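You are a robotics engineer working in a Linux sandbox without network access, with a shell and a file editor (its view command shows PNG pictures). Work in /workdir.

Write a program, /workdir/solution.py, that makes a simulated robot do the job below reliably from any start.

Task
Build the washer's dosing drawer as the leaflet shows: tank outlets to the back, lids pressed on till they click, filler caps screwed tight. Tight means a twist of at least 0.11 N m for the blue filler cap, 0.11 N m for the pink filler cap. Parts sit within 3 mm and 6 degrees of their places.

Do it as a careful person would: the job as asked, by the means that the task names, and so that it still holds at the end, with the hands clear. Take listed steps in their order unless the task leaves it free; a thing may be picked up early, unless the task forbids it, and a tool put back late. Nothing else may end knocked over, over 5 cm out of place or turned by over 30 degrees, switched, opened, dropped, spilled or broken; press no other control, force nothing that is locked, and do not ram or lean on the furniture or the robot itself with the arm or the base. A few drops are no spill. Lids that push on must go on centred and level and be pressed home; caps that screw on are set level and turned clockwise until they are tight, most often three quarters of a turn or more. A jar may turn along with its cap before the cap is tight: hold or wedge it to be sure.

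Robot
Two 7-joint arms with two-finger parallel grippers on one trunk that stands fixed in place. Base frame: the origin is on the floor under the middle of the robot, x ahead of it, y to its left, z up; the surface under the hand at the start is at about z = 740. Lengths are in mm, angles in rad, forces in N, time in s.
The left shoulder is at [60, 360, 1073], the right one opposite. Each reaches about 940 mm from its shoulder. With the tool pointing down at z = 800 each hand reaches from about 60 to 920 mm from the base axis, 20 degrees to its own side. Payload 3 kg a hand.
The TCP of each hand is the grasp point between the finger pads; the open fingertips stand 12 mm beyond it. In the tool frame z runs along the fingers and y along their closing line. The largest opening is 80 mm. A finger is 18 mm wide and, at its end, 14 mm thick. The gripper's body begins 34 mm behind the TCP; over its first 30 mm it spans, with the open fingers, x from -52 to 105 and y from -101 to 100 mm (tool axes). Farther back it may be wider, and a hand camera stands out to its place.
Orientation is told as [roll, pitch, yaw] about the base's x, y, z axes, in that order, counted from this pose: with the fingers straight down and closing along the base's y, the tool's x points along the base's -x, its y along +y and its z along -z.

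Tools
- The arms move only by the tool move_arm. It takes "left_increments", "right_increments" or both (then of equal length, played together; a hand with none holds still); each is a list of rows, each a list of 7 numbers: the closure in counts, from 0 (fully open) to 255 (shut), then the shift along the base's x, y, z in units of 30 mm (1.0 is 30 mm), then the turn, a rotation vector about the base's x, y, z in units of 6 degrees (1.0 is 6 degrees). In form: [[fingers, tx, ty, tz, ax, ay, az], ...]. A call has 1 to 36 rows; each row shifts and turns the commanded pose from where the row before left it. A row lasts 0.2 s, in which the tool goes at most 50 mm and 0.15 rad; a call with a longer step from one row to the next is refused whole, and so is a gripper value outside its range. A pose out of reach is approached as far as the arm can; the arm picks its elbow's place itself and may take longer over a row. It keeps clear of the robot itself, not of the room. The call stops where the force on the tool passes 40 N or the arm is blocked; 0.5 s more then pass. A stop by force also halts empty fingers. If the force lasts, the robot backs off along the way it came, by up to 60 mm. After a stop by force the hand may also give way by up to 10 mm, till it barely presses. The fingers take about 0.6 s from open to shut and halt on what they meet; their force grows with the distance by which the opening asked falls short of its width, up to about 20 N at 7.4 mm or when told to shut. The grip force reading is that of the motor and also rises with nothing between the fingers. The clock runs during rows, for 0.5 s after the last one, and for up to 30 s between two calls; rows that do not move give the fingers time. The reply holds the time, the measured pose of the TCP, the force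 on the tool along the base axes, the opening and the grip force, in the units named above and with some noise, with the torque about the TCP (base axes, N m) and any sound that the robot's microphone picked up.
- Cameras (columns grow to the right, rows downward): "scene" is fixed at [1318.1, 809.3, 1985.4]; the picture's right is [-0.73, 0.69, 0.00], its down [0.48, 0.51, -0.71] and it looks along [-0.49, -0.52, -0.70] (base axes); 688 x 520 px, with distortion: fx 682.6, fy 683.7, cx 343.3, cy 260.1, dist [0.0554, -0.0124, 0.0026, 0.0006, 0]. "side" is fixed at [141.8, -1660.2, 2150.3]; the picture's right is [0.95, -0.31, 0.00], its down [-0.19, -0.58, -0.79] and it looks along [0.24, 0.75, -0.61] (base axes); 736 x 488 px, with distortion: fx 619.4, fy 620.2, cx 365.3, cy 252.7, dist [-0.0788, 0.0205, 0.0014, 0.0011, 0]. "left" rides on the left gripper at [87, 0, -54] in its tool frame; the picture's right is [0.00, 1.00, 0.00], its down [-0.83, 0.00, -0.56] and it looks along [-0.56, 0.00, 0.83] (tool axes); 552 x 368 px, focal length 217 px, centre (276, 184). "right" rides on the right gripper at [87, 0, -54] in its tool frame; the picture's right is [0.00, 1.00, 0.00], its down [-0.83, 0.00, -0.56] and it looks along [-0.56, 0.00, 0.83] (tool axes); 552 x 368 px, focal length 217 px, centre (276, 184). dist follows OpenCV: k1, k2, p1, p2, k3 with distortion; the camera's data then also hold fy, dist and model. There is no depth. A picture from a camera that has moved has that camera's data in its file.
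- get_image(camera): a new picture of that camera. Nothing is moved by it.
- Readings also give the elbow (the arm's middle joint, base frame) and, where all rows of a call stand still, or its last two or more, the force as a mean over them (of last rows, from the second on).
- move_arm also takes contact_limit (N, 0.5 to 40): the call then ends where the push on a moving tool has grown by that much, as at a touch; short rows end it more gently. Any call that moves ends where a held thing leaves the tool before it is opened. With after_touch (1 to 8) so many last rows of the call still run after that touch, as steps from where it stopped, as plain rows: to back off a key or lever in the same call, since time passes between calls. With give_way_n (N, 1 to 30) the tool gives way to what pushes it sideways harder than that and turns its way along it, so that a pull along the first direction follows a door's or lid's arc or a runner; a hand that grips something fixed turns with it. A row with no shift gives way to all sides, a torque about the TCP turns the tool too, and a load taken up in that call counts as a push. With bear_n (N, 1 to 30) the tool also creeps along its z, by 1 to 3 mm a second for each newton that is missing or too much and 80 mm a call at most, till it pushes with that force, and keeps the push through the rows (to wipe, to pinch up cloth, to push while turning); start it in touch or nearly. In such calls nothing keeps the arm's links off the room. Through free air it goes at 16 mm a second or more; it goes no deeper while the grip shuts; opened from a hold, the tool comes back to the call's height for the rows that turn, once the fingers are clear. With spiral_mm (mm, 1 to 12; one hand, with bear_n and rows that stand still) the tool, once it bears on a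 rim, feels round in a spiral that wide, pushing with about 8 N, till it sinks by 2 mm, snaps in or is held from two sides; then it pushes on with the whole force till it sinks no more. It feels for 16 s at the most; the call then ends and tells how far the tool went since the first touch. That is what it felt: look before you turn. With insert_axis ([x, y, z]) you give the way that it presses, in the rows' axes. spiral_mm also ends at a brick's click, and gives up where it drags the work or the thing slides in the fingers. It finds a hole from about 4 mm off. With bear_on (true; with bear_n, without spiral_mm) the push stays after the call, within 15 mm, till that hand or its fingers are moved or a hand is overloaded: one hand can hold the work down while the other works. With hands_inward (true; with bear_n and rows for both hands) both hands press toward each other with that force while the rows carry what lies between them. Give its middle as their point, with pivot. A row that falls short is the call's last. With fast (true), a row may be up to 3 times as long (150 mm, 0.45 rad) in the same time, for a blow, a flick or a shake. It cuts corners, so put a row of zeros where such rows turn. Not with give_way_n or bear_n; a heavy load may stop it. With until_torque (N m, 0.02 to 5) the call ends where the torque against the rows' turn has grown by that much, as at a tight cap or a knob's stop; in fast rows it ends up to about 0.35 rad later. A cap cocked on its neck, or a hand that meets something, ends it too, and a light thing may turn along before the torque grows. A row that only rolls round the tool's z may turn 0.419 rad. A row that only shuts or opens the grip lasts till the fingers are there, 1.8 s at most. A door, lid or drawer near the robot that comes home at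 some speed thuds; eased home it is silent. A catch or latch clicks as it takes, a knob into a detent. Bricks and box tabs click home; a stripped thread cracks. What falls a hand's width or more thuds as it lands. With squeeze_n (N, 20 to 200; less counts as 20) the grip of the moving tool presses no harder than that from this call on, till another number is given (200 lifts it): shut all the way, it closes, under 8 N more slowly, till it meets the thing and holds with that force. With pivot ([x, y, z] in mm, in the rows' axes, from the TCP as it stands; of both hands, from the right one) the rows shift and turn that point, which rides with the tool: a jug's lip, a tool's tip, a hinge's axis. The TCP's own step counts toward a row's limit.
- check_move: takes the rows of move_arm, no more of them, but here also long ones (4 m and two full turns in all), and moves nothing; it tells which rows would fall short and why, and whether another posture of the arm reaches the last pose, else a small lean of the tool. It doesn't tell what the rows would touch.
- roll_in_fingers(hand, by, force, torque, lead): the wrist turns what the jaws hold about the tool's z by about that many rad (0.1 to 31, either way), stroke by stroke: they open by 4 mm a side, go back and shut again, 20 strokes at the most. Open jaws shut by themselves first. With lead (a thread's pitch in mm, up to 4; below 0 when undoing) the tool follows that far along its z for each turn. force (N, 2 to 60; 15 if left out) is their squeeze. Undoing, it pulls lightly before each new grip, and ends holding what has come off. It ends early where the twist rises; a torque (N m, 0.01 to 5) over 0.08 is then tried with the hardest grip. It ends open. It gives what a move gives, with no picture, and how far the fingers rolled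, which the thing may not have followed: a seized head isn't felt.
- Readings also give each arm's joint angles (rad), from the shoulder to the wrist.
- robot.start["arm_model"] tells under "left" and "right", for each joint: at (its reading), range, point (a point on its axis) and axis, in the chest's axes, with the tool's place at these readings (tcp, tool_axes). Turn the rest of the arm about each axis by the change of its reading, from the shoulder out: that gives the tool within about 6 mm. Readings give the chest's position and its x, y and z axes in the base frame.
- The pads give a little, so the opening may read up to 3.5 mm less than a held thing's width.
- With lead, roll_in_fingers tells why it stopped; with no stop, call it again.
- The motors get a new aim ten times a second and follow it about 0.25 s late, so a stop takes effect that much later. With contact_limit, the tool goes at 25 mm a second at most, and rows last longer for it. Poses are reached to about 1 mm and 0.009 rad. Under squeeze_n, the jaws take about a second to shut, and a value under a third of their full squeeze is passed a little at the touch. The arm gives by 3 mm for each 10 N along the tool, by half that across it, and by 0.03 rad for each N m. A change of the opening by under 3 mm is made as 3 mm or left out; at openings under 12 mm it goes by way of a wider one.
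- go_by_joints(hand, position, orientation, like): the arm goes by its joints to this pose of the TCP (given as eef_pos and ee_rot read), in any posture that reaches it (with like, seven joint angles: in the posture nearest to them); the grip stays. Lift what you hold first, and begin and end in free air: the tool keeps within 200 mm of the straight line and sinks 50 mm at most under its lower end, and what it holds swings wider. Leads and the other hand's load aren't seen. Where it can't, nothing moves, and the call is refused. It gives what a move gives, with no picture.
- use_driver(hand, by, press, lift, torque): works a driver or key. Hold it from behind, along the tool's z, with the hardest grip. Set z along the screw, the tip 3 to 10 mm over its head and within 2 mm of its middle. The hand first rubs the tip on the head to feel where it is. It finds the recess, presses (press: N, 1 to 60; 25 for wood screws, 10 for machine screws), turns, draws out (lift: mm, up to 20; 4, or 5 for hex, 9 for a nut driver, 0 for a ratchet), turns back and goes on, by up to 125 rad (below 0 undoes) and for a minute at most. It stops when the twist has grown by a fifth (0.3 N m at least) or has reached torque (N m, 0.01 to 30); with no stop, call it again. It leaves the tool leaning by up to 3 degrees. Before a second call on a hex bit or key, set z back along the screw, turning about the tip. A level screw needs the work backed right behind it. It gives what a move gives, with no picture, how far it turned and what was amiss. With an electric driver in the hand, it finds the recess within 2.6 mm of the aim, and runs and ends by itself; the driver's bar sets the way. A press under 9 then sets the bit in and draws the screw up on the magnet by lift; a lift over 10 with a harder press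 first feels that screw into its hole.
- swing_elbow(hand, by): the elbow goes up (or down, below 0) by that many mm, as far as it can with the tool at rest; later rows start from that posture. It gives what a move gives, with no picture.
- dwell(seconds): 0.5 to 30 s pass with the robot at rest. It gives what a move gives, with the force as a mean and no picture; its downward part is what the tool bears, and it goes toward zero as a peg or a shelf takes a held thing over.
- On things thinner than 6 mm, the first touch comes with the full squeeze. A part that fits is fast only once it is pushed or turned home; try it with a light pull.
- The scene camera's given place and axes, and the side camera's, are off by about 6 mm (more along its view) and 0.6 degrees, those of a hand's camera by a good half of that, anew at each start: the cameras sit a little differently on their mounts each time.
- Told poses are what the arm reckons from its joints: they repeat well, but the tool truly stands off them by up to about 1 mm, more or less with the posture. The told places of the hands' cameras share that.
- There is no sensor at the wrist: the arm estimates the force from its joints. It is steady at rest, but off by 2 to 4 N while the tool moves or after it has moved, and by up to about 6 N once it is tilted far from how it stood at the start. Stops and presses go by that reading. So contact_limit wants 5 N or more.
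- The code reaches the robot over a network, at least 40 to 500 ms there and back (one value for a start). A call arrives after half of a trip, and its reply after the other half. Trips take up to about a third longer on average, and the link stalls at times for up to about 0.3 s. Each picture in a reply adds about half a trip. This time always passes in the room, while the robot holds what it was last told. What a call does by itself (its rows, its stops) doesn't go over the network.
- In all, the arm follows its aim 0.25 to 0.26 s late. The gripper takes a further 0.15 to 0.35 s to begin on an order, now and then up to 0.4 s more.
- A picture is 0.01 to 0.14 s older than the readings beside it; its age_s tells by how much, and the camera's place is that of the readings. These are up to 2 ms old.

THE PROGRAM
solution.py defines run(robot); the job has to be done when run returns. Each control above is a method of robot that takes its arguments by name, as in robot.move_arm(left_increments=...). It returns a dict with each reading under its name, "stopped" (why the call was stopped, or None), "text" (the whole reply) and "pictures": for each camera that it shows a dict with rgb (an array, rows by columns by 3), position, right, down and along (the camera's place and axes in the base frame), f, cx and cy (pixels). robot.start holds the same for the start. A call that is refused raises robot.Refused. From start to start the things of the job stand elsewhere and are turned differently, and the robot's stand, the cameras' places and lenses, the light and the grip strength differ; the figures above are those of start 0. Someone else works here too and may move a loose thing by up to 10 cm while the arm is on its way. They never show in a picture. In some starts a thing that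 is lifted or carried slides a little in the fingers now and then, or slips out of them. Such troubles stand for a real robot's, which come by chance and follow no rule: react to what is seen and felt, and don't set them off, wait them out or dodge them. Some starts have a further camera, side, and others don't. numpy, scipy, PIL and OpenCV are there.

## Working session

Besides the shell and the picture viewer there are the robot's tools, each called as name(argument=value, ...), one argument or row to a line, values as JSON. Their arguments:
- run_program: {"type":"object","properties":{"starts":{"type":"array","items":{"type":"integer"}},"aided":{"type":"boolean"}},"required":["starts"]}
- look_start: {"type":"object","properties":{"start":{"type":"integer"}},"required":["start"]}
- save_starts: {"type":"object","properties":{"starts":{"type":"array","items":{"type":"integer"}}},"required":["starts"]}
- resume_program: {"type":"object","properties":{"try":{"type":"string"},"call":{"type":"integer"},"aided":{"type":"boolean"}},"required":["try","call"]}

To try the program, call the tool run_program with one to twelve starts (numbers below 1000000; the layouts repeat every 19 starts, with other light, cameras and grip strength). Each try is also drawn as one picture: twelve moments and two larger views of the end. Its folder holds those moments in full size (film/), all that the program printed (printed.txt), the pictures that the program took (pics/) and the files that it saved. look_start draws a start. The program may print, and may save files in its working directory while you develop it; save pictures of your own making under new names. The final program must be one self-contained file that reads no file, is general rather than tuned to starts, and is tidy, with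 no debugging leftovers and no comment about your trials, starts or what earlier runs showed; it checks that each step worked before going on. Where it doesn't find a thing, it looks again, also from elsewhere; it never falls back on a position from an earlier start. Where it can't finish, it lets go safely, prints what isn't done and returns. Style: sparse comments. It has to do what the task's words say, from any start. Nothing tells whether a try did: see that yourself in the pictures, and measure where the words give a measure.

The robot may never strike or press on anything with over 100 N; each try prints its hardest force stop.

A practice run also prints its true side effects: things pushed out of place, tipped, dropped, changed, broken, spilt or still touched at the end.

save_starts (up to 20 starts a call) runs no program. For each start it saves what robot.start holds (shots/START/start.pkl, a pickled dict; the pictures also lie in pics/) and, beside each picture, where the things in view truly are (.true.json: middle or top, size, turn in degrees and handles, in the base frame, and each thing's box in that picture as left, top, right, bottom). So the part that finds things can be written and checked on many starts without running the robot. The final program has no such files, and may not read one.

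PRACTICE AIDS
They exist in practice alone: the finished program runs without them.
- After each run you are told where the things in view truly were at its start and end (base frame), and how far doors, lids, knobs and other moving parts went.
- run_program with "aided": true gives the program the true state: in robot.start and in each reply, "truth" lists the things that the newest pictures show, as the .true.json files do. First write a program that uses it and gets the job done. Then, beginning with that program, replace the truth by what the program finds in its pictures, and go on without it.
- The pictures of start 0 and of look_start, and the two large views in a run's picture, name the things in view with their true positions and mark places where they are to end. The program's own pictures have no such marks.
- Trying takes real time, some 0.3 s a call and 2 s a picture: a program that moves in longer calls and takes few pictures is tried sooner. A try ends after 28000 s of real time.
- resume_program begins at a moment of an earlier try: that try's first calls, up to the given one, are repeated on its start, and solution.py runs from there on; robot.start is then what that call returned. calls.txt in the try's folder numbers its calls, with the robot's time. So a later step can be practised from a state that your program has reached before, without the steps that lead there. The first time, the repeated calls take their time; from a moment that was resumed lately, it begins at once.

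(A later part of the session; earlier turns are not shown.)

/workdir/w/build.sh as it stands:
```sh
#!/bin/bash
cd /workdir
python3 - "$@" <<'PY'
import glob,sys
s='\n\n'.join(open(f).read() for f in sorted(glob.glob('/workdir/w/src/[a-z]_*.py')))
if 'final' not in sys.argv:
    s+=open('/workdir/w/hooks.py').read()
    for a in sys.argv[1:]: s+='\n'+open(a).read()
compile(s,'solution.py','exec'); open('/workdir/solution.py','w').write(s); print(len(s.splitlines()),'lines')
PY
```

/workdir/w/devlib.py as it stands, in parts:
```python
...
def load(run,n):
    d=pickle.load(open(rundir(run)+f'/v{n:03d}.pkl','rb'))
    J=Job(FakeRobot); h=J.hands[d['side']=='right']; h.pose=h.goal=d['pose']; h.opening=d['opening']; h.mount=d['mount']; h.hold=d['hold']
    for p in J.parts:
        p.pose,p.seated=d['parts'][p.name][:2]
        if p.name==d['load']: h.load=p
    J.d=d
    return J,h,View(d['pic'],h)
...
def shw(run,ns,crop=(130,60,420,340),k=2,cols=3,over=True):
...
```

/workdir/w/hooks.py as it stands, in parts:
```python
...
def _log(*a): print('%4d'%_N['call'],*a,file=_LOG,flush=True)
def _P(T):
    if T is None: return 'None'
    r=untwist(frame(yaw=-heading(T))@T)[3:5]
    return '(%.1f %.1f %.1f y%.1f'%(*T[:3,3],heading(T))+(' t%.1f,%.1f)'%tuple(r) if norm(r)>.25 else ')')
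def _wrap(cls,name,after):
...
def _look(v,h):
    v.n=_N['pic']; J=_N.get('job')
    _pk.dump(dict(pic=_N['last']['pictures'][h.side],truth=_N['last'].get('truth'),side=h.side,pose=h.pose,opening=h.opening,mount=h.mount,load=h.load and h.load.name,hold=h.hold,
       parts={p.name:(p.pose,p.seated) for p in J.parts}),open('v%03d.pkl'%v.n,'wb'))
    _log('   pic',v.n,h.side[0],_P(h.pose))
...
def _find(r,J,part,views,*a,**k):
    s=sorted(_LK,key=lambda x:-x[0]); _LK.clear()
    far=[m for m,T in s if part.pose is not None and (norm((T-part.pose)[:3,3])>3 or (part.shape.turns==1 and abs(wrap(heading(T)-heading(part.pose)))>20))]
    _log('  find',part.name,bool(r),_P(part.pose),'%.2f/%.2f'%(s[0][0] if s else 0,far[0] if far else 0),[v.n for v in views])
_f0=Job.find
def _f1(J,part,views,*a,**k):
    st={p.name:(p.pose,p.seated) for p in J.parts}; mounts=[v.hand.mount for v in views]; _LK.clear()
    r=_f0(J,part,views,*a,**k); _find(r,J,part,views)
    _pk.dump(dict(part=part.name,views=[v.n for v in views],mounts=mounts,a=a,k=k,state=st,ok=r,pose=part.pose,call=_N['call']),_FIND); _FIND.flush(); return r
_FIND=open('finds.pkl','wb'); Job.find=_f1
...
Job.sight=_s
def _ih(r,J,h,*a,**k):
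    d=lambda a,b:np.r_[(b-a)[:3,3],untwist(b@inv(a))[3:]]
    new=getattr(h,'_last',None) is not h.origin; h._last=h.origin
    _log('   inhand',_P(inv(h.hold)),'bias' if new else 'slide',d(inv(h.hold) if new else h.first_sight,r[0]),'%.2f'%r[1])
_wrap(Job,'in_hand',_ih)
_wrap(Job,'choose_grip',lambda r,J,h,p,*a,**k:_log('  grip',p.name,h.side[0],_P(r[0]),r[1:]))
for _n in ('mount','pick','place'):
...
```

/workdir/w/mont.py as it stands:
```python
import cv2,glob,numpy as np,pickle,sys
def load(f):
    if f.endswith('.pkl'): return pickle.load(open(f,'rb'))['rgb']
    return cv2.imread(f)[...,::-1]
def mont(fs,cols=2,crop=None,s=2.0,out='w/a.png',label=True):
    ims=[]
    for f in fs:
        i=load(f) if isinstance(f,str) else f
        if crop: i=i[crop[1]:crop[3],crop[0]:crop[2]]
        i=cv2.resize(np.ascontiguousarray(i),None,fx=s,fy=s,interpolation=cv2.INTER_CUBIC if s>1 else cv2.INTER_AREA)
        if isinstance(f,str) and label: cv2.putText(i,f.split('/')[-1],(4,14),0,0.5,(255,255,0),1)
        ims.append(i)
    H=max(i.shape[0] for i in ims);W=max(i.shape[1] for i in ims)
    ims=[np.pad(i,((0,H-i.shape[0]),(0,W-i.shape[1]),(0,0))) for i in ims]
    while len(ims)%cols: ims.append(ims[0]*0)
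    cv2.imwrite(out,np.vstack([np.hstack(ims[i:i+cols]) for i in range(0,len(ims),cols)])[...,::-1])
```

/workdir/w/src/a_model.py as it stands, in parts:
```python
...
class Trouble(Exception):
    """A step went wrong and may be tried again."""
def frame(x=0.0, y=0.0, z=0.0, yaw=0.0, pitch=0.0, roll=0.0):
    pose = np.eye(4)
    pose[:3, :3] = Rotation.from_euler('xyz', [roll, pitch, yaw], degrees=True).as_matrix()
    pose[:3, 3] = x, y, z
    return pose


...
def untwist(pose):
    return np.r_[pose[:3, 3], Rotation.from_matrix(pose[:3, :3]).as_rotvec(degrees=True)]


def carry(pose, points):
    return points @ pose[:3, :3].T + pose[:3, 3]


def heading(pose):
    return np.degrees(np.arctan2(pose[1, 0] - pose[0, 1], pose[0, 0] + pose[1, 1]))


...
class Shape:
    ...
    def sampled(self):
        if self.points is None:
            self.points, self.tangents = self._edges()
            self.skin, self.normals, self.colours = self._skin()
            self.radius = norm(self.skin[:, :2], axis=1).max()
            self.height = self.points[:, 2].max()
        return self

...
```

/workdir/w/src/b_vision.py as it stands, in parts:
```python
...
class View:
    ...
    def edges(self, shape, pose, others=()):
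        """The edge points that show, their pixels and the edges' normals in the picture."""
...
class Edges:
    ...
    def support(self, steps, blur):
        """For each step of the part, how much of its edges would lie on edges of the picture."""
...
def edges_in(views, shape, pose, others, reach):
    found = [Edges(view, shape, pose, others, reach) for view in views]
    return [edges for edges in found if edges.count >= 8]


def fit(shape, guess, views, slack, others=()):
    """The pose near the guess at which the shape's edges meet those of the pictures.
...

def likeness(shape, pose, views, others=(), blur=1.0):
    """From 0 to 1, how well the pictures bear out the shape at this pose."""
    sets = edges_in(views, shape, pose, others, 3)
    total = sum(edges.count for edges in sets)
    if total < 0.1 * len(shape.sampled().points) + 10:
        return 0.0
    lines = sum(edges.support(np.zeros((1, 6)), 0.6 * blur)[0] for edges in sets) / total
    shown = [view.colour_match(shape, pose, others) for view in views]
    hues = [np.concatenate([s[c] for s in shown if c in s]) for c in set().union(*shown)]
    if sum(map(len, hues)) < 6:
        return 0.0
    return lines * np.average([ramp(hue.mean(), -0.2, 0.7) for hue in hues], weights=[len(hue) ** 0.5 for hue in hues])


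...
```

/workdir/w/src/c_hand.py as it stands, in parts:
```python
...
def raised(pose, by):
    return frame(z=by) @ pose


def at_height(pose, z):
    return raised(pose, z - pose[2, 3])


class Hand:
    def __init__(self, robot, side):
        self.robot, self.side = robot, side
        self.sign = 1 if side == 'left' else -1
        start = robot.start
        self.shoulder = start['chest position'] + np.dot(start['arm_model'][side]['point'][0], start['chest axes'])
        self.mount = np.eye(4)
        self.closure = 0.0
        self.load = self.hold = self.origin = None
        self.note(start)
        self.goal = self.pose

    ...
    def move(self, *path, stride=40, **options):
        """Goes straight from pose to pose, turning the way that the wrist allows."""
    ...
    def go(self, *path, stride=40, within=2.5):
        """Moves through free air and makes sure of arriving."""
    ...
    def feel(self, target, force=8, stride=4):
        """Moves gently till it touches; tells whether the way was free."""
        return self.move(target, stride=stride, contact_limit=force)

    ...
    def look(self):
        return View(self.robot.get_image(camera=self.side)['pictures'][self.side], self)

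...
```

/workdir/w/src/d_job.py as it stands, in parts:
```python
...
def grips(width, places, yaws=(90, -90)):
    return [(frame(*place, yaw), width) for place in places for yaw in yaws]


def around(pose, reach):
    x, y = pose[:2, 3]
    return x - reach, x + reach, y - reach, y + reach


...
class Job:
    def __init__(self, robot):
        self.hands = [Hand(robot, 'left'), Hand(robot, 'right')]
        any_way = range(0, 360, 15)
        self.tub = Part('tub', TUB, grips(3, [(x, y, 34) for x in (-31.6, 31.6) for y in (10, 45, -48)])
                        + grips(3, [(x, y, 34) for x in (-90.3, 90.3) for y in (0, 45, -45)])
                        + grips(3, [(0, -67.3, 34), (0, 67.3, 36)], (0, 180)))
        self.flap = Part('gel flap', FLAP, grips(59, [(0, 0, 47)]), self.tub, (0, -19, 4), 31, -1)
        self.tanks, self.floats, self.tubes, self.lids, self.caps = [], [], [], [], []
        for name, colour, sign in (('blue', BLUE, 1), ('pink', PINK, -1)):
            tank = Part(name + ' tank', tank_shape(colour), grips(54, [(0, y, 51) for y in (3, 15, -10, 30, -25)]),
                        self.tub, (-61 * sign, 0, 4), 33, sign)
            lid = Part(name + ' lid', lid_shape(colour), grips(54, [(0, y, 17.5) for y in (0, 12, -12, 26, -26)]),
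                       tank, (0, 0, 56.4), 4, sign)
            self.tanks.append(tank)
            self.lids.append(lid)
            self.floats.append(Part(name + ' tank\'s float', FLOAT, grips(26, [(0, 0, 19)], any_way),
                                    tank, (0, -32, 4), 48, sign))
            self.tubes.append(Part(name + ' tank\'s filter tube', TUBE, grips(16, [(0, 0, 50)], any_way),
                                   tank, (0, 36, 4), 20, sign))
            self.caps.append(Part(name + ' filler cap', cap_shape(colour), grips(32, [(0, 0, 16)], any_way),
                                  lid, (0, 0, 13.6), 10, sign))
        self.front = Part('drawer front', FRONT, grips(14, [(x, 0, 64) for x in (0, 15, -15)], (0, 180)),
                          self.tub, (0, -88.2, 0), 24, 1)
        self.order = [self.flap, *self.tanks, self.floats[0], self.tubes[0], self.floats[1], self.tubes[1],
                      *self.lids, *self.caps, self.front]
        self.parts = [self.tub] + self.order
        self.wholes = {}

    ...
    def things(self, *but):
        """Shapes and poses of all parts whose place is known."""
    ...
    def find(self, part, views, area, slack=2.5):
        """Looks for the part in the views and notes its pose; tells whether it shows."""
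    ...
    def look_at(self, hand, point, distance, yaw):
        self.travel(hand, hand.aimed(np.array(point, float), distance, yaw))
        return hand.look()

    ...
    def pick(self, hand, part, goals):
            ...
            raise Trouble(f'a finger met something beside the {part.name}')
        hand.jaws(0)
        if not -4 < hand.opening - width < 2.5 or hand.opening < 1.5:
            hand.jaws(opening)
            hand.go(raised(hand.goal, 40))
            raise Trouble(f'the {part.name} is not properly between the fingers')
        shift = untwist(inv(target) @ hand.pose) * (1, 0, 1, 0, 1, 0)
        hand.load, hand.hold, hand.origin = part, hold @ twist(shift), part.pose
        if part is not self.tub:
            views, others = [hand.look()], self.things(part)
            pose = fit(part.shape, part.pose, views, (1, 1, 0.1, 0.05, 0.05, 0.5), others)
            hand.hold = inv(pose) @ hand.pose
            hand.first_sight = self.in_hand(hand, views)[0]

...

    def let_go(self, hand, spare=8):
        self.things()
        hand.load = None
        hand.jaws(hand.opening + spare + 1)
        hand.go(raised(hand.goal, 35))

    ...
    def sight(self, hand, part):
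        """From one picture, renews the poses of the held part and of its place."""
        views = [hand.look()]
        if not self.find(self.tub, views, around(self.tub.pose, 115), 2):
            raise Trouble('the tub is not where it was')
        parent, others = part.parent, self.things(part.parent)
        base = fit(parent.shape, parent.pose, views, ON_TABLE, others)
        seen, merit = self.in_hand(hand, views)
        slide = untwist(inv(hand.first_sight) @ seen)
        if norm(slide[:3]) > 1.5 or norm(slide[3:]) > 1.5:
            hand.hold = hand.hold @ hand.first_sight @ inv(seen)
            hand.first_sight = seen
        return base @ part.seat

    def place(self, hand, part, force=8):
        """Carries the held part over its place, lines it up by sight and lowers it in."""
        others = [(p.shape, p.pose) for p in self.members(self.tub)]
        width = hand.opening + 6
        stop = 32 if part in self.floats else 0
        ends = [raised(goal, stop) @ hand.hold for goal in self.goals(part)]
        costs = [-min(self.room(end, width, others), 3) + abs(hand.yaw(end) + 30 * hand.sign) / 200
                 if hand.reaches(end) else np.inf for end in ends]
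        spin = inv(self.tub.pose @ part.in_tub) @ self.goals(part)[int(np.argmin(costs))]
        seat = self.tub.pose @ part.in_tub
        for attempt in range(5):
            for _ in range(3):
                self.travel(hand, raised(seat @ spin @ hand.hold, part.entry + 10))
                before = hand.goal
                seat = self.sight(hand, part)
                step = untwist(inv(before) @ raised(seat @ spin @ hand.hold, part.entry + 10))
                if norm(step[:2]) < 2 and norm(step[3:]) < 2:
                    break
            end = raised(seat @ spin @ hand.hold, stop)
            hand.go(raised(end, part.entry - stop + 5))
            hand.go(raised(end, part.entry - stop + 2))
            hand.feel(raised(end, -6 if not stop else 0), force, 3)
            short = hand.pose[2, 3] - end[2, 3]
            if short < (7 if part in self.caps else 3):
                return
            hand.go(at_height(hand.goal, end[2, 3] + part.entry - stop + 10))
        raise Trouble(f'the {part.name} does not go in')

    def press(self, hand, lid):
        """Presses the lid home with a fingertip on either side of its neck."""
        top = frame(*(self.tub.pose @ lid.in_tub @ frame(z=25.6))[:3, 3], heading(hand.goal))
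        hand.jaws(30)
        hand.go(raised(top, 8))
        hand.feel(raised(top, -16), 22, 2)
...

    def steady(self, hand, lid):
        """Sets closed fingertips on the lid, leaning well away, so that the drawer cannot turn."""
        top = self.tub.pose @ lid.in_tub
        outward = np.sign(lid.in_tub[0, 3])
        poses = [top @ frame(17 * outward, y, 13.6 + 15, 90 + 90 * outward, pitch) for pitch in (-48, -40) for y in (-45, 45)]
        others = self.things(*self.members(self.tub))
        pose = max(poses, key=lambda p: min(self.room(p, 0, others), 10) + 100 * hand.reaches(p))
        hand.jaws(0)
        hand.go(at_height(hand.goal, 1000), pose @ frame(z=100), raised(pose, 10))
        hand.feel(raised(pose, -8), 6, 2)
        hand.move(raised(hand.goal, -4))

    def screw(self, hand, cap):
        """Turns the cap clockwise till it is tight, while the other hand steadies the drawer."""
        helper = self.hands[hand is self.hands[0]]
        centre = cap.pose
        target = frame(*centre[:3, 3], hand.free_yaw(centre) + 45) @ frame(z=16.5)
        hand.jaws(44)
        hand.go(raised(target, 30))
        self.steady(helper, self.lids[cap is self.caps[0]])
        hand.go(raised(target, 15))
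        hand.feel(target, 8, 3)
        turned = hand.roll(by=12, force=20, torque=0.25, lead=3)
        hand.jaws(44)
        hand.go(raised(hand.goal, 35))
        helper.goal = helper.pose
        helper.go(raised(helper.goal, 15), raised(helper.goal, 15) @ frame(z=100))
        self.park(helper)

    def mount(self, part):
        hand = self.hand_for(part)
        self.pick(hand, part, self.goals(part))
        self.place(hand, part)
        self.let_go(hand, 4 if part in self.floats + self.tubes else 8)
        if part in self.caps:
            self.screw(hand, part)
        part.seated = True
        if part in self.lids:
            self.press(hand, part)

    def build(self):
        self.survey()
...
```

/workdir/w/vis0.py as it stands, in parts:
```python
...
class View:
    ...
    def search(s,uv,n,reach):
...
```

```bash
cd /workdir/w; python3 - <<'E'
p='src/b_vision.py'; s=open(p).read()
s=s.replace('''def likeness(shape, pose, views, others=(), blur=1.0):
    """From 0 to 1, how well the pictures bear out the shape at this pose."""
    sets = edges_in(views, shape, pose, others, 3)
    total = sum(edges.count for edges in sets)
    if total < 0.1 * len(shape.sampled().points) + 10:
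        return 0.0
    lines = sum(edges.support(np.zeros((1, 6)), 0.6 * blur)[0] for edges in sets) / total
''','''def edge_match(shape, pose, views, others):
    sets = edges_in(views, shape, pose, others, 3)
    total = sum(edges.count for edges in sets)
    if total < 0.1 * len(shape.sampled().points) + 10:
        return 0.0
    return sum(edges.support(np.zeros((1, 6)), 0.6)[0] for edges in sets) / total


def likeness(shape, pose, views, others):
    """From 0 to 1, how well the pictures bear out the shape at this pose."""
    lines = edge_match(shape, pose, views, others)
''')
open(p,'w').write(s)
p='src/d_job.py'; s=open(p).read()
a=s.index("        if part is not self.tub:\n            views, others = [hand.look()], self.things(part)"); b=s.index("    def let_go")
s=s[:a]+'''        hand.seen_hold = hand.hold
        if part is not self.tub:
            hand.seen_hold = self.in_hand(hand, [hand.look()], 0.5)[0]

    def in_hand(self, hand, views, play):
        """The hold as the pictures show it, if the part may have slid so much, and how well that fits."""
        part, others = hand.load, self.things(hand.load)
        axes = np.abs(hand.hold[:3, :3])
        slack = np.r_[axes @ (2.5 * play, 0.5, 2.5 * play), axes @ (0.5, 3 * play, 0.7)]
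        pose = fit(part.shape, hand.pose @ inv(hand.seen_hold), views, slack, others)
        return inv(pose) @ hand.pose, edge_match(part.shape, pose, views, others)

    def follow_slide(self, hand, views):
        hold, merit = max((self.in_hand(hand, views, play) for play in (1, 2)), key=lambda result: result[1])
        if merit > self.in_hand(hand, views, 0.1)[1] + 0.17:
            hand.hold = hand.hold @ inv(hand.seen_hold) @ hold
            hand.seen_hold = hold

'''+s[b:]
a=s.index("        seen, merit = self.in_hand(hand, views)"); b=s.index("        return base @ part.seat")
s=s[:a]+"        self.follow_slide(hand, views)\n"+s[b:]
s=s.replace("grips(14, [(x, 0, 64) for x in (0, 15, -15)], (0, 180))","grips(14, [(0, 0, 64)], (0, 180))")
s=s.replace("        for attempt in range(5):\n","        for probe in (0, 2, -2, 0, 4, -4):\n")
a=s.index("            end = raised(seat @ spin @ hand.hold, stop)"); b=s.index("        raise Trouble(f'the {part.name} does not go in')")
s=s[:a]+'''            end = raised(seat @ spin @ hand.hold, stop)
            end[:2, 3] += probe * frame(yaw=heading(end))[:2, 0]
            way = part.entry - stop
            hand.go(raised(end, way + 6))
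            hand.go(raised(end, way + 3))
            for force in (8, 12):
                hand.feel(raised(end, -6 if not stop else 0), force, 3)
                if hand.pose[2, 3] - end[2, 3] < (7 if part in self.caps else 3.5 if part in self.lids else 0.4 * way):
                    return
            hand.go(at_height(hand.goal, end[2, 3] + way + 10))
'''+s[b:]
s=s.replace("def place(self, hand, part, force=8):","def place(self, hand, part):")
s=s.replace("hand.move(raised(hand.goal, -4))","hand.move(raised(hand.goal, -6))").replace("torque=0.25","torque=0.3")
s=s.replace('''            self.press(hand, part)
''','''            self.press(hand, part)
        self.check(hand, part)
''')
s=s.replace('''    def mount(self, part):''','''    def check(self, hand, part):
        """Looks whether the part really sits in its place."""
        self.things()
        top = carry(part.pose, np.array([0, 0, part.shape.height]))
        views = [self.look_at(hand, top, 150 + part.shape.radius / 2, heading(hand.goal))]
        if not self.find(self.tub, views, around(self.tub.pose, 115), 2):
            raise Trouble('the tub is not where it was')
        others = self.things(part)
        pose = fit(part.shape, part.pose, views, (1.5, 1.5, 2, 1, 1, 1), others)
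        return untwist(inv(part.pose) @ pose), likeness(part.shape, pose, views, others)

    def mount(self, part):''')
open(p,'w').write(s)
p='src/c_hand.py'; s=open(p).read()
s=s.replace("self.load = self.hold = self.origin = None","self.load = self.hold = self.seen_hold = self.origin = None")
open(p,'w').write(s)
p='hooks.py'; s=open(p).read()
a=s.index("def _ih("); b=s.index("_wrap(Job,'choose_grip'")
s=s[:a]+'''_fs=Job.follow_slide
def _f2(J,h,v):
    b=h.hold; _fs(J,h,v)
    if h.hold is not b: _log('   SLIDE',h.load.name,_P(inv(b)),'->',_P(inv(h.hold)))
Job.follow_slide=_f2
_wrap(Job,'check',lambda r,J,h,p:(_log('  check',p.name,r[0],'%.2f'%r[1]),_LK.clear()))
'''+s[b:]
s=s.replace("""    r=_f0(J,part,views,*a,**k); _find(r,J,part,views)
""","""    b=part.pose; r=_f0(J,part,views,*a,**k); _find(r,J,part,views)
    if r and b is not None and norm((b-part.pose)[:2,3])>9: _log('  MOVED',part.name,(part.pose-b)[:3,3])
""")
s=s.replace("hold=h.hold,","hold=h.hold,seen=h.seen_hold,")
open(p,'w').write(s)
E
cat > sm.sh <<'E'
#!/bin/bash
for d in /workdir/runs/$(printf %03d $1)_*; do echo "== $(basename $d)"; grep -h "!!\|SLIDE\|MOVED\|False\|left the\|thud\|crack" $d/log.txt | cut -c1-${2:-130} | head -${3:-12}; done
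E
chmod +x sm.sh; ./build.sh
```

```text
1125 lines
```

run_program(
  starts=[8,9,10,11,12,13,14,15],
)

```text
start 8: the program ran to its end; ended at 638 s after 302 calls; force stops 0; side effects: none; picture: runs/022_start8/film.png
truly, at the start (base frame, mm): drawer tub middle [781.0, 113.0, 758.0], turned 93.0 degrees; blue tank middle [814.0, 310.0, 774.0], turned -73.0 degrees; filter tube middle [709.0, 451.0, 768.0], turned -73.0 degrees; level float middle [764.0, 464.0, 752.0], turned -73.0 degrees; pink tank middle [739.0, -134.0, 774.0], turned -80.0 degrees; filter tube middle [709.0, -309.0, 768.0], turned -80.0 degrees; level float middle [765.0, -294.0, 752.0], turned -80.0 degrees; gel flap middle [858.0, -131.0, 768.0], turned -80.0 degrees; drawer front middle [911.0, 420.0, 779.0], turned -73.0 degrees; blue tank lid middle [782.0, 390.0, 755.0], turned -73.0 degrees; blue filler cap middle [825.0, 482.0, 751.0], turned -73.0 degrees; pink tank lid middle [747.0, -220.0, 755.0], turned -80.0 degrees; pink filler cap middle [827.0, -283.0, 751.0], turned -80.0 degrees; softener parts tray middle [787.0, -205.0, 748.0], turned -80.0 degrees; detergent parts tray middle [825.0, 394.0, 746.0], turned -73.0 degrees
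truly, at the end (base frame, mm): drawer tub middle [686.0, 85.0, 758.0], turned -92.0 degrees; blue tank middle [700.0, 146.0, 774.0], turned -91.0 degrees; pink tank middle [697.0, 24.0, 774.0], turned -91.0 degrees; gel flap middle [673.0, 85.0, 768.0], turned -92.0 degrees; drawer front middle [911.0, 420.0, 779.0], turned -73.0 degrees; blue tank lid middle [693.0, 146.0, 811.0], turned -91.0 degrees; blue filler cap middle [693.0, 146.0, 820.0], turned 61.0 degrees; pink tank lid middle [689.0, 24.0, 811.0], turned -91.0 degrees; pink filler cap middle [689.0, 24.0, 820.0], turned 116.0 degrees; detergent parts tray middle [825.0, 394.0, 746.0], turned -73.0 degrees; softener parts tray middle [787.0, -205.0, 748.0], turned -80.0 degrees
truly, parts that move: green mailer front wall turns from 90 (shut) to 0 (open) degrees: 0 at the start, 0 to 0 on the way, 0 at the end
the drawer front is out of reach
the drawer front is out of reach
the drawer front is out of reach
t 638.2 calls 302 pics 68 cpu 104

start 9: the program ran to its end; ended at 585 s after 296 calls; force stops 0; side effects: none; picture: runs/022_start9/film.png
truly, at the start (base frame, mm): drawer tub middle [659.0, -44.0, 758.0], turned -172.0 degrees; blue tank middle [631.0, 195.0, 774.0], turned -100.0 degrees; filter tube middle [600.0, 369.0, 768.0], turned -100.0 degrees; level float middle [655.0, 356.0, 752.0], turned -100.0 degrees; pink tank middle [630.0, -237.0, 774.0], turned -93.0 degrees; filter tube middle [563.0, -400.0, 768.0], turned -93.0 degrees; level float middle [620.0, -398.0, 752.0], turned -93.0 degrees; gel flap middle [747.0, -260.0, 768.0], turned -93.0 degrees; drawer front middle [767.0, 251.0, 779.0], turned -100.0 degrees; blue tank lid middle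 [638.0, 281.0, 755.0], turned -100.0 degrees; blue filler cap middle [717.0, 345.0, 751.0], turned -100.0 degrees; pink tank lid middle [619.0, -322.0, 755.0], turned -93.0 degrees; pink filler cap middle [683.0, -401.0, 751.0], turned -93.0 degrees; softener parts tray middle [661.0, -316.0, 748.0], turned -93.0 degrees; detergent parts tray middle [678.0, 266.0, 746.0], turned -100.0 degrees
truly, at the end (base frame, mm): drawer tub middle [594.0, -18.0, 758.0], turned -90.0 degrees; blue tank middle [606.0, 43.0, 774.0], turned -89.0 degrees; filter tube middle [635.0, 44.0, 772.0], turned -130.0 degrees; pink tank middle [607.0, -79.0, 774.0], turned -89.0 degrees; filter tube middle [636.0, -78.0, 772.0], turned -58.0 degrees; level float middle [568.0, -79.0, 756.0], turned -46.0 degrees; gel flap middle [580.0, -18.0, 768.0], turned -90.0 degrees; drawer front middle [510.0, -18.0, 776.0], turned -90.0 degrees; blue tank lid middle [599.0, 43.0, 811.0], turned -89.0 degrees; blue filler cap middle [599.0, 43.0, 820.0], turned 67.0 degrees; pink tank lid middle [600.0, -79.0, 811.0], turned -89.0 degrees; pink filler cap middle [600.0, -79.0, 820.0], turned 104.0 degrees; softener parts tray middle [661.0, -316.0, 748.0], turned -93.0 degrees; detergent parts tray middle [678.0, 266.0, 746.0], turned -100.0 degrees
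truly, parts that move: green mailer left front ear turns from 90 (shut) to 0 (open) degrees: -0 at the start, -0 to -0 on the way, -0 at the end; green mailer front wall turns from 90 (shut) to 0 (open) degrees: 0 at the start, 0 to 0 on the way, 0 at the end; green mailer right front ear turns from 90 (shut) to 0 (open) degrees: -0 at the start, -0 to -0 on the way, -0 at the end
t 584.5 calls 296 pics 64 cpu 105

start 10: the program ran to its end; ended at 586 s after 321 calls; force stops 0; side effects: none; picture: runs/022_start10/film.png
truly, at the start (base frame, mm): drawer tub middle [729.0, 17.0, 758.0], turned 60.0 degrees; blue tank middle [726.0, 240.0, 774.0], turned -83.0 degrees; filter tube middle [647.0, 398.0, 768.0], turned -83.0 degrees; level float middle [704.0, 400.0, 752.0], turned -83.0 degrees; pink tank middle [685.0, -190.0, 774.0], turned -91.0 degrees; filter tube middle [623.0, -355.0, 768.0], turned -91.0 degrees; level float middle [673.0, -358.0, 752.0], turned -167.0 degrees; gel flap middle [803.0, -210.0, 768.0], turned -91.0 degrees; drawer front middle [841.0, 332.0, 779.0], turned -83.0 degrees; blue tank lid middle [709.0, 324.0, 755.0], turned -83.0 degrees; blue filler cap middle [766.0, 408.0, 751.0], turned -83.0 degrees; pink tank lid middle [677.0, -276.0, 755.0], turned -91.0 degrees; pink filler cap middle [727.0, -347.0, 751.0], turned -8.0 degrees; detergent parts tray middle [751.0, 321.0, 746.0], turned -83.0 degrees; softener parts tray middle [719.0, -268.0, 748.0], turned -91.0 degrees
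truly, at the end (base frame, mm): drawer tub middle [666.0, 22.0, 758.0], turned -91.0 degrees; blue tank middle [680.0, 82.0, 774.0], turned -91.0 degrees; filter tube middle [709.0, 82.0, 772.0], turned -114.0 degrees; level float middle [641.0, 83.0, 756.0], turned -161.0 degrees; pink tank middle [678.0, -39.0, 774.0], turned -91.0 degrees; filter tube middle [707.0, -39.0, 772.0], turned -59.0 degrees; level float middle [639.0, -39.0, 756.0], turned -124.0 degrees; gel flap middle [652.0, 23.0, 768.0], turned -91.0 degrees; drawer front middle [582.0, 24.0, 776.0], turned -91.0 degrees; blue tank lid middle [673.0, 83.0, 811.0], turned -91.0 degrees; blue filler cap middle [706.0, 412.0, 751.0], turned -83.0 degrees; pink tank lid middle [671.0, -39.0, 811.0], turned -91.0 degrees; pink filler cap middle [671.0, -39.0, 820.0], turned -173.0 degrees; softener parts tray middle [719.0, -268.0, 748.0], turned -91.0 degrees; detergent parts tray middle [752.0, 321.0, 746.0], turned -83.0 degrees
a finger met something beside the blue filler cap
a finger met something beside the blue filler cap
a finger met something beside the blue filler cap
t 586.4 calls 321 pics 77 cpu 112

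start 11: the program ran to its end; ended at 593 s after 298 calls; force stops 0; side effects: none; picture: runs/022_start11/film.png
truly, at the start (base frame, mm): drawer tub middle [687.0, -83.0, 758.0], turned -1.0 degrees; blue tank middle [665.0, 142.0, 774.0], turned -90.0 degrees; filter tube middle [603.0, 307.0, 768.0], turned -90.0 degrees; level float middle [660.0, 304.0, 752.0], turned -90.0 degrees; pink tank middle [635.0, -290.0, 774.0], turned -89.0 degrees; filter tube middle [578.0, -457.0, 768.0], turned -89.0 degrees; level float middle [635.0, -452.0, 752.0], turned -89.0 degrees; gel flap middle [754.0, -305.0, 768.0], turned -89.0 degrees; drawer front middle [789.0, 221.0, 779.0], turned -90.0 degrees; blue tank lid middle [657.0, 228.0, 755.0], turned -90.0 degrees; blue filler cap middle [723.0, 304.0, 751.0], turned -90.0 degrees; pink tank lid middle [630.0, -376.0, 755.0], turned -89.0 degrees; pink filler cap middle [698.0, -450.0, 751.0], turned -89.0 degrees; detergent parts tray middle [699.0, 220.0, 746.0], turned -90.0 degrees; softener parts tray middle [672.0, -367.0, 748.0], turned -89.0 degrees
truly, at the end (base frame, mm): drawer tub middle [614.0, -71.0, 758.0], turned -93.0 degrees; blue tank middle [629.0, -10.0, 774.0], turned -92.0 degrees; filter tube middle [657.0, -12.0, 772.0], turned -123.0 degrees; pink tank middle [624.0, -132.0, 774.0], turned -92.0 degrees; filter tube middle [652.0, -133.0, 772.0], turned -60.0 degrees; level float middle [585.0, -130.0, 756.0], turned -30.0 degrees; gel flap middle [600.0, -71.0, 768.0], turned -92.0 degrees; drawer front middle [530.0, -67.0, 776.0], turned -92.0 degrees; blue tank lid middle [622.0, -10.0, 811.0], turned -92.0 degrees; blue filler cap middle [622.0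, -10.0, 820.0], turned 58.0 degrees; pink tank lid middle [616.0, -132.0, 812.0], turned -92.0 degrees; pink filler cap middle [616.0, -132.0, 821.0], turned 105.0 degrees; softener parts tray middle [672.0, -367.0, 748.0], turned -89.0 degrees; detergent parts tray middle [699.0, 220.0, 746.0], turned -90.0 degrees
truly, parts that move: green mailer front wall turns from 90 (shut) to 0 (open) degrees: 0 at the start, 0 to 0 on the way, 0 at the end; green mailer right front ear turns from 90 (shut) to 0 (open) degrees: -0 at the start, -0 to -0 on the way, -0 at the end; green mailer right inner wall turns from 90 (shut) to 0 (open) degrees: 0 at the start, 0 to 0 on the way, 0 at the end
t 592.6 calls 298 pics 65 cpu 106

start 12: the program ran to its end; ended at 333 s after 164 calls; force stops 0; side effects: none; picture: runs/022_start12/film.png
truly, at the start (base frame, mm): drawer tub middle [664.0, 1.0, 758.0], turned 157.0 degrees; blue tank middle [661.0, 209.0, 774.0], turned -71.0 degrees; filter tube middle [550.0, 347.0, 768.0], turned -71.0 degrees; level float middle [605.0, 361.0, 752.0], turned -71.0 degrees; pink tank middle [570.0, -242.0, 774.0], turned -86.0 degrees; filter tube middle [520.0, -412.0, 768.0], turned -86.0 degrees; level float middle [577.0, -404.0, 752.0], turned -86.0 degrees; gel flap middle [689.0, -253.0, 768.0], turned -86.0 degrees; drawer front middle [754.0, 324.0, 779.0], turned -71.0 degrees; blue tank lid middle [626.0, 288.0, 755.0], turned -71.0 degrees; blue filler cap middle [665.0, 382.0, 751.0], turned -71.0 degrees; pink tank lid middle [568.0, -329.0, 755.0], turned -86.0 degrees; pink filler cap middle [661.0, -399.0, 751.0], turned 133.0 degrees; softener parts tray middle [609.0, -318.0, 748.0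], turned -86.0 degrees; detergent parts tray middle [669.0, 294.0, 746.0], turned -71.0 degrees
truly, at the end (base frame, mm): drawer tub middle [575.0, -19.0, 758.0], turned -90.0 degrees; blue tank middle [588.0, 41.0, 774.0], turned -90.0 degrees; filter tube middle [616.0, 42.0, 772.0], turned -101.0 degrees; level float middle [548.0, 41.0, 756.0], turned -172.0 degrees; pink tank middle [588.0, -80.0, 774.0], turned -90.0 degrees; filter tube middle [545.0, -320.0, 782.0], turned -78.0 degrees; level float middle [548.0, -80.0, 756.0], turned -40.0 degrees; gel flap middle [562.0, -19.0, 768.0], turned -90.0 degrees; drawer front middle [754.0, 324.0, 779.0], turned -71.0 degrees; blue tank lid middle [626.0, 288.0, 755.0], turned -71.0 degrees; blue filler cap middle [665.0, 382.0, 751.0], turned -71.0 degrees; pink tank lid middle [568.0, -329.0, 755.0], turned -86.0 degrees; pink filler cap middle [661.0, -399.0, 751.0], turned 133.0 degrees; softener parts tray middle [609.0, -318.0, 748.0], turned -86.0 degrees; detergent parts tray middle [669.0, 294.0, 746.0], turned -71.0 degrees
truly, parts that move: green mailer left front ear turns from 90 (shut) to 0 (open) degrees: -0 at the start, -0 to -0 on the way, -0 at the end; green mailer front wall turns from 90 (shut) to 0 (open) degrees: 0 at the start, 0 to 0 on the way, 0 at the end
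the pink tank's filter tube slipped out of the fingers
<run_path>.Trouble: the pink tank's filter tube slipped out of the fingers
t 332.0 calls 164 pics 43 cpu 64

start 13: the program ran to its end; ended at 591 s after 300 calls; force stops 0; side effects: none; picture: runs/022_start13/film.png
truly, at the start (base frame, mm): drawer tub middle [613.0, 14.0, 758.0], turned -142.0 degrees; blue tank middle [608.0, 253.0, 774.0], turned -88.0 degrees; filter tube middle [543.0, 417.0, 768.0], turned -88.0 degrees; level float middle [600.0, 415.0, 752.0], turned -88.0 degrees; pink tank middle [590.0, -192.0, 774.0], turned -90.0 degrees; filter tube middle [530.0, -358.0, 768.0], turned -90.0 degrees; level float middle [587.0, -354.0, 752.0], turned -90.0 degrees; gel flap middle [709.0, -210.0, 768.0], turned -90.0 degrees; drawer front middle [730.0, 335.0, 779.0], turned -88.0 degrees; blue tank lid middle [598.0, 339.0, 755.0], turned -88.0 degrees; blue filler cap middle [663.0, 417.0, 751.0], turned -88.0 degrees; pink tank lid middle [615.0, -293.0, 755.0], turned -95.0 degrees; pink filler cap middle [650.0, -354.0, 751.0], turned -90.0 degrees; softener parts tray middle [625.0, -270.0, 748.0], turned -90.0 degrees; detergent parts tray middle [640.0, 332.0, 746.0], turned -88.0 degrees
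truly, at the end (base frame, mm): drawer tub middle [562.0, 30.0, 758.0], turned -91.0 degrees; blue tank middle [576.0, 91.0, 774.0], turned -91.0 degrees; filter tube middle [604.0, 90.0, 772.0], turned -119.0 degrees; level float middle [536.0, 91.0, 756.0], turned -164.0 degrees; pink tank middle [574.0, -31.0, 774.0], turned -91.0 degrees; filter tube middle [602.0, -32.0, 772.0], turned -61.0 degrees; level float middle [534.0, -31.0, 756.0], turned -77.0 degrees; gel flap middle [549.0, 30.0, 768.0], turned -91.0 degrees; drawer front middle [478.0, 32.0, 776.0], turned -91.0 degrees; blue tank lid middle [569.0, 91.0, 811.0], turned -91.0 degrees; blue filler cap middle [569.0, 91.0, 820.0], turned 61.0 degrees; pink tank lid middle [567.0, -31.0, 811.0], turned -91.0 degrees; pink filler cap middle [567.0, -31.0, 820.0], turned 104.0 degrees; detergent parts tray middle [640.0, 332.0, 746.0], turned -88.0 degrees; softener parts tray middle [625.0, -270.0, 748.0], turned -90.0 degrees
truly, parts that move: green mailer front wall turns from 90 (shut) to 0 (open) degrees: 0 at the start, 0 to 0 on the way, 0 at the end
t 591.0 calls 300 pics 65 cpu 108

start 14: the program ran to its end; ended at 600 s after 299 calls; force stops 0; side effects: none; picture: runs/022_start14/film.png
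truly, at the start (base frame, mm): drawer tub middle [668.0, -111.0, 758.0], turned 152.0 degrees; blue tank middle [667.0, 103.0, 774.0], turned -86.0 degrees; filter tube middle [596.0, 265.0, 768.0], turned -86.0 degrees; level float middle [653.0, 265.0, 752.0], turned -86.0 degrees; pink tank middle [659.0, -337.0, 774.0], turned -92.0 degrees; filter tube middle [593.0, -501.0, 768.0], turned -92.0 degrees; level float middle [650.0, -499.0, 752.0], turned -92.0 degrees; gel flap middle [777.0, -359.0, 768.0], turned -92.0 degrees; drawer front middle [786.0, 190.0, 779.0], turned -86.0 degrees; blue tank lid middle [654.0, 189.0, 755.0], turned -86.0 degrees; blue filler cap middle [716.0, 269.0, 751.0], turned -86.0 degrees; pink tank lid middle [649.0, -423.0, 755.0], turned -92.0 degrees; pink filler cap middle [700.0, -503.0, 751.0], turned -78.0 degrees; detergent parts tray middle [697.0, 184.0, 746.0], turned -86.0 degrees; softener parts tray middle [691.0, -417.0, 748.0], turned -92.0 degrees
truly, at the end (base frame, mm): drawer tub middle [625.0, -118.0, 758.0], turned -90.0 degrees; blue tank middle [637.0, -57.0, 774.0], turned -90.0 degrees; filter tube middle [667.0, -57.0, 772.0], turned -115.0 degrees; pink tank middle [638.0, -179.0, 774.0], turned -89.0 degrees; filter tube middle [666.0, -178.0, 772.0], turned -61.0 degrees; level float middle [599.0, -180.0, 756.0], turned -45.0 degrees; gel flap middle [611.0, -119.0, 768.0], turned -90.0 degrees; drawer front middle [541.0, -119.0, 776.0], turned -90.0 degrees; blue tank lid middle [630.0, -57.0, 811.0], turned -90.0 degrees; blue filler cap middle [630.0, -57.0, 820.0], turned 64.0 degrees; pink tank lid middle [631.0, -179.0, 811.0], turned -89.0 degrees; pink filler cap middle [631.0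, -179.0, 820.0], turned 118.0 degrees; softener parts tray middle [691.0, -417.0, 748.0], turned -92.0 degrees; detergent parts tray middle [697.0, 184.0, 746.0], turned -86.0 degrees
truly, parts that move: green mailer right front ear turns from 90 (shut) to 0 (open) degrees: -0 at the start, -0 to -0 on the way, -0 at the end; green mailer right inner wall turns from 90 (shut) to 0 (open) degrees: 0 at the start, 0 to 0 on the way, 0 at the end
t 600.1 calls 299 pics 66 cpu 107

start 15: the program ran to its end; ended at 643 s after 303 calls; force stops 0; side effects: none; picture: runs/022_start15/film.png
truly, at the start (base frame, mm): drawer tub middle [724.0, 11.0, 758.0], turned -147.0 degrees; blue tank middle [708.0, 240.0, 774.0], turned -77.0 degrees; filter tube middle [611.0, 387.0, 768.0], turned -77.0 degrees; level float middle [668.0, 397.0, 752.0], turned -77.0 degrees; pink tank middle [680.0, -186.0, 774.0], turned -94.0 degrees; filter tube middle [608.0, -347.0, 768.0], turned -94.0 degrees; level float middle [665.0, -347.0, 752.0], turned -94.0 degrees; gel flap middle [797.0, -212.0, 768.0], turned -94.0 degrees; drawer front middle [811.0, 344.0, 779.0], turned -77.0 degrees; blue tank lid middle [681.0, 322.0, 755.0], turned -77.0 degrees; blue filler cap middle [729.0, 411.0, 751.0], turned -77.0 degrees; pink tank lid middle [667.0, -271.0, 755.0], turned -94.0 degrees; pink filler cap middle [761.0, -346.0, 751.0], turned -63.0 degrees; softener parts tray middle [709.0, -266.0, 748.0], turned -94.0 degrees; detergent parts tray middle [724.0, 324.0, 746.0], turned -77.0 degrees
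truly, at the end (base frame, mm): drawer tub middle [657.0, 26.0, 758.0], turned -91.0 degrees; blue tank middle [671.0, 87.0, 774.0], turned -91.0 degrees; filter tube middle [700.0, 87.0, 772.0], turned -107.0 degrees; level float middle [632.0, 87.0, 756.0], turned -126.0 degrees; pink tank middle [669.0, -35.0, 774.0], turned -91.0 degrees; filter tube middle [697.0, -35.0, 772.0], turned -62.0 degrees; level float middle [630.0, -35.0, 756.0], turned -18.0 degrees; gel flap middle [644.0, 26.0, 768.0], turned -91.0 degrees; drawer front middle [573.0, 28.0, 776.0], turned -91.0 degrees; blue tank lid middle [664.0, 87.0, 811.0], turned -91.0 degrees; blue filler cap middle [664.0, 87.0, 820.0], turned 72.0 degrees; pink tank lid middle [662.0, -35.0, 811.0], turned -91.0 degrees; pink filler cap middle [662.0, -35.0, 820.0], turned 131.0 degrees; detergent parts tray middle [724.0, 324.0, 746.0], turned -77.0 degrees; softener parts tray middle [709.0, -266.0, 748.0], turned -94.0 degrees
truly, parts that move: green mailer left front ear turns from 90 (shut) to 0 (open) degrees: -0 at the start, -0 to -0 on the way, -0 at the end; green mailer front wall turns from 90 (shut) to 0 (open) degrees: 0 at the start, 0 to 0 on the way, 0 at the end; green mailer right front ear turns from 90 (shut) to 0 (open) degrees: -0 at the start, -0 to -0 on the way, -0 at the end; green mailer right inner wall turns from 90 (shut) to 0 (open) degrees: 0 at the start, 0 to 0 on the way, 0 at the end
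t 642.9 calls 303 pics 67 cpu 110
```

```bash
cd /workdir/w; ./sm.sh 22 135 8; cat ../runs/022*/log.txt | grep "  check" | python3 -c "
import sys,re,numpy as np
np.set_printoptions(suppress=True,precision=2,linewidth=200)
R={}
for l in sys.stdin:
    m=re.search(r'check (.*) \[(.*)\] (.*)',l); R.setdefault(m.group(1).split()[-1],[]).append(np.r_[np.array(m.group(2).split(),float),float(m.group(3))])
for k,r in R.items():
    r=np.array(r); print(k,len(r),'max',abs(r[:,:6]).max(0),'zmed',np.median(r[:,2]),'like',np.sort(r[:,6])[[0,1,len(r)//2]])
"; grep "grip pink tank's filter" -A16 ../runs/022_start12/log.txt | cut -c1-150
```

```text
== 022_start10
 210    SLIDE pink lid (0.2 0.0 -17.1 y90.0) -> (-0.0 -0.2 -23.7 y89.9)
 227   MOVED blue filler cap [-47.8   1.8  -0. ]
 229   MOVED blue filler cap [-14.7   1.1  -0. ]
 235 !! pick Trouble a finger met something beside the blue filler cap
 248 !! pick Trouble a finger met something beside the blue filler cap
 261 !! pick Trouble a finger met something beside the blue filler cap
== 022_start11
== 022_start12
 158 !! play Trouble the pink tank's filter tube slipped out of the fingers
 164   find pink tank's filter tube False (558.7 -282.3 827.5 y12.0) 0.29/0.29 [42, 43]
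== 022_start13
  34   MOVED tub [-85.4   1.2  -0. ]
== 022_start14
  52    SLIDE gel flap (0.6 0.0 -46.7 y90.0) -> (1.4 -0.2 -46.7 y90.1 t-1.2,0.0)
== 022_start15
== 022_start8
 281 !! choose_grip Trouble the drawer front is out of reach
 288 !! choose_grip Trouble the drawer front is out of reach
 294 !! choose_grip Trouble the drawer front is out of reach
== 022_start9
flap 8 max [0.5 0.5 0.5 0.4 0.2 0.2] zmed -0.25 like [0.45 0.63 0.72]
tank 16 max [0.4 0.5 1.2 0.4 0.2 0.3] zmed -0.6 like [0.65 0.66 0.76]
float 16 max [0.8 1.2 1.5 0.4 0.2 0. ] zmed 1.0 like [0.55 0.59 0.67]
tube 15 max [0.6 0.6 0.9 0.2 0.3 0. ] zmed 0.4 like [0.25 0.26 0.34]
lid 14 max [0.9 0.6 1.3 0.2 0.5 0.5] zmed -0.5 like [0.61 0.63 0.73]
cap 13 max [0.7 0.5 0.7 0.4 0.3 0. ] zmed 0.4 like [0.3  0.49 0.59]
front 6 max [0.8 1.5 2.1 1.1 0.5 0.4] zmed 1.45 like [0.7  0.73 0.78]
 149   grip pink tank's filter tube r (0.0 0.0 50.0 y15.0) (16, 30)
 152    pic 40 r (520.4 -412.4 844.6 y15.2 t0.3,-0.1)
 152   find pink tank's filter tube True (520.1 -412.2 744.0 y-0.0) 0.59/0.20 [40]
 155    play r 7 [8] (520.4 -412.3 793.4 y15.1) e [ 0.3 -0.1 -0.6] 
 156    shut 14.8 (520.3 -412.2 793.4 y15.2)
 157    pic 41 r (520.3 -412.2 793.4 y15.2)
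 157   pick ok ["pink tank's filter tube"] t=319
 158 !! play Trouble the pink tank's filter tube slipped out of the fingers
 162    pic 42 r (560.0 -280.3 936.1 y60.1 t-0.3,0.1)
 164    pic 43 r (560.0 -282.5 936.0 y-30.1)
 164   find pink tank's filter tube False (558.7 -282.3 827.5 y12.0) 0.29/0.29 [42, 43]
 164 line 1123, in run line 1043, in run line 1025, in build line 1010, in mount line 941, in place line 792, in travel line 594, in go line 589, in m
```

```bash
cd /workdir/w; grep "grip blue filler" -A13 ../runs/022_start10/log.txt | head -24| cut -c1-150; python3 -c "
exec(open('/workdir/w/devlib.py').read())
shw((22,10),[59,60,((22,12),42),43],crop=(130,60,420,340),k=2,cols=2)"
```

```text
 223   grip blue filler cap l (0.0 0.0 16.0 y0.0) (32, 46)
 227    pic 58 l (766.5 407.4 809.5 y-0.1)
 227   find blue filler cap True (719.1 409.5 744.0 y0.0) 0.70/0.21 [58]
 227   MOVED blue filler cap [-47.8   1.8  -0. ]
 227   grip blue filler cap l (0.0 0.0 16.0 y-15.0) (32, 46)
 229    pic 59 l (719.4 409.2 810.3 y-15.0)
 229   find blue filler cap True (704.4 410.6 744.0 y-0.0) 0.74/0.31 [59]
 229   MOVED blue filler cap [-14.7   1.1  -0. ]
 229   grip blue filler cap l (0.0 0.0 16.0 y-15.0) (32, 46)
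 231    pic 60 l (704.5 410.8 810.0 y-15.0)
 231   find blue filler cap True (704.5 410.4 744.0 y0.0) 0.69/0.30 [60]
 234    play l 7 [8] (704.9 410.8 764.9 y-15.0) STOP the force on the tool changed by 
 235 !! pick Trouble a finger met something beside the blue filler cap
 239    pic 61 l (705.0 409.5 934.9 y-59.9)
 241    pic 62 l (704.9 410.8 934.8 y30.2 t-0.1,-0.3)
 241   find blue filler cap True (704.6 410.2 744.0 y0.0) 0.57/0.35 [61, 62]
 241   grip blue filler cap l (0.0 0.0 16.0 y-15.0) (32, 46)
 244    pic 63 l (704.8 409.4 809.3 y-15.1)
 244   find blue filler cap True (704.8 410.2 744.0 y0.0) 0.71/0.28 [63]
 247    play l 7 [8] (705.5 410.4 764.8 y-15.0 t0.2,-0.1) STOP the force on the tool changed by 
 248 !! pick Trouble a finger met something beside the blue filler cap
 252    pic 64 l (705.8 410.1 935.1 y-60.1)
 254    pic 65 l (705.8 410.3 935.4 y30.1)
 254   find blue filler cap True (705.2 411.3 744.0 y0.0) 0.63/0.07 [64, 65]
```

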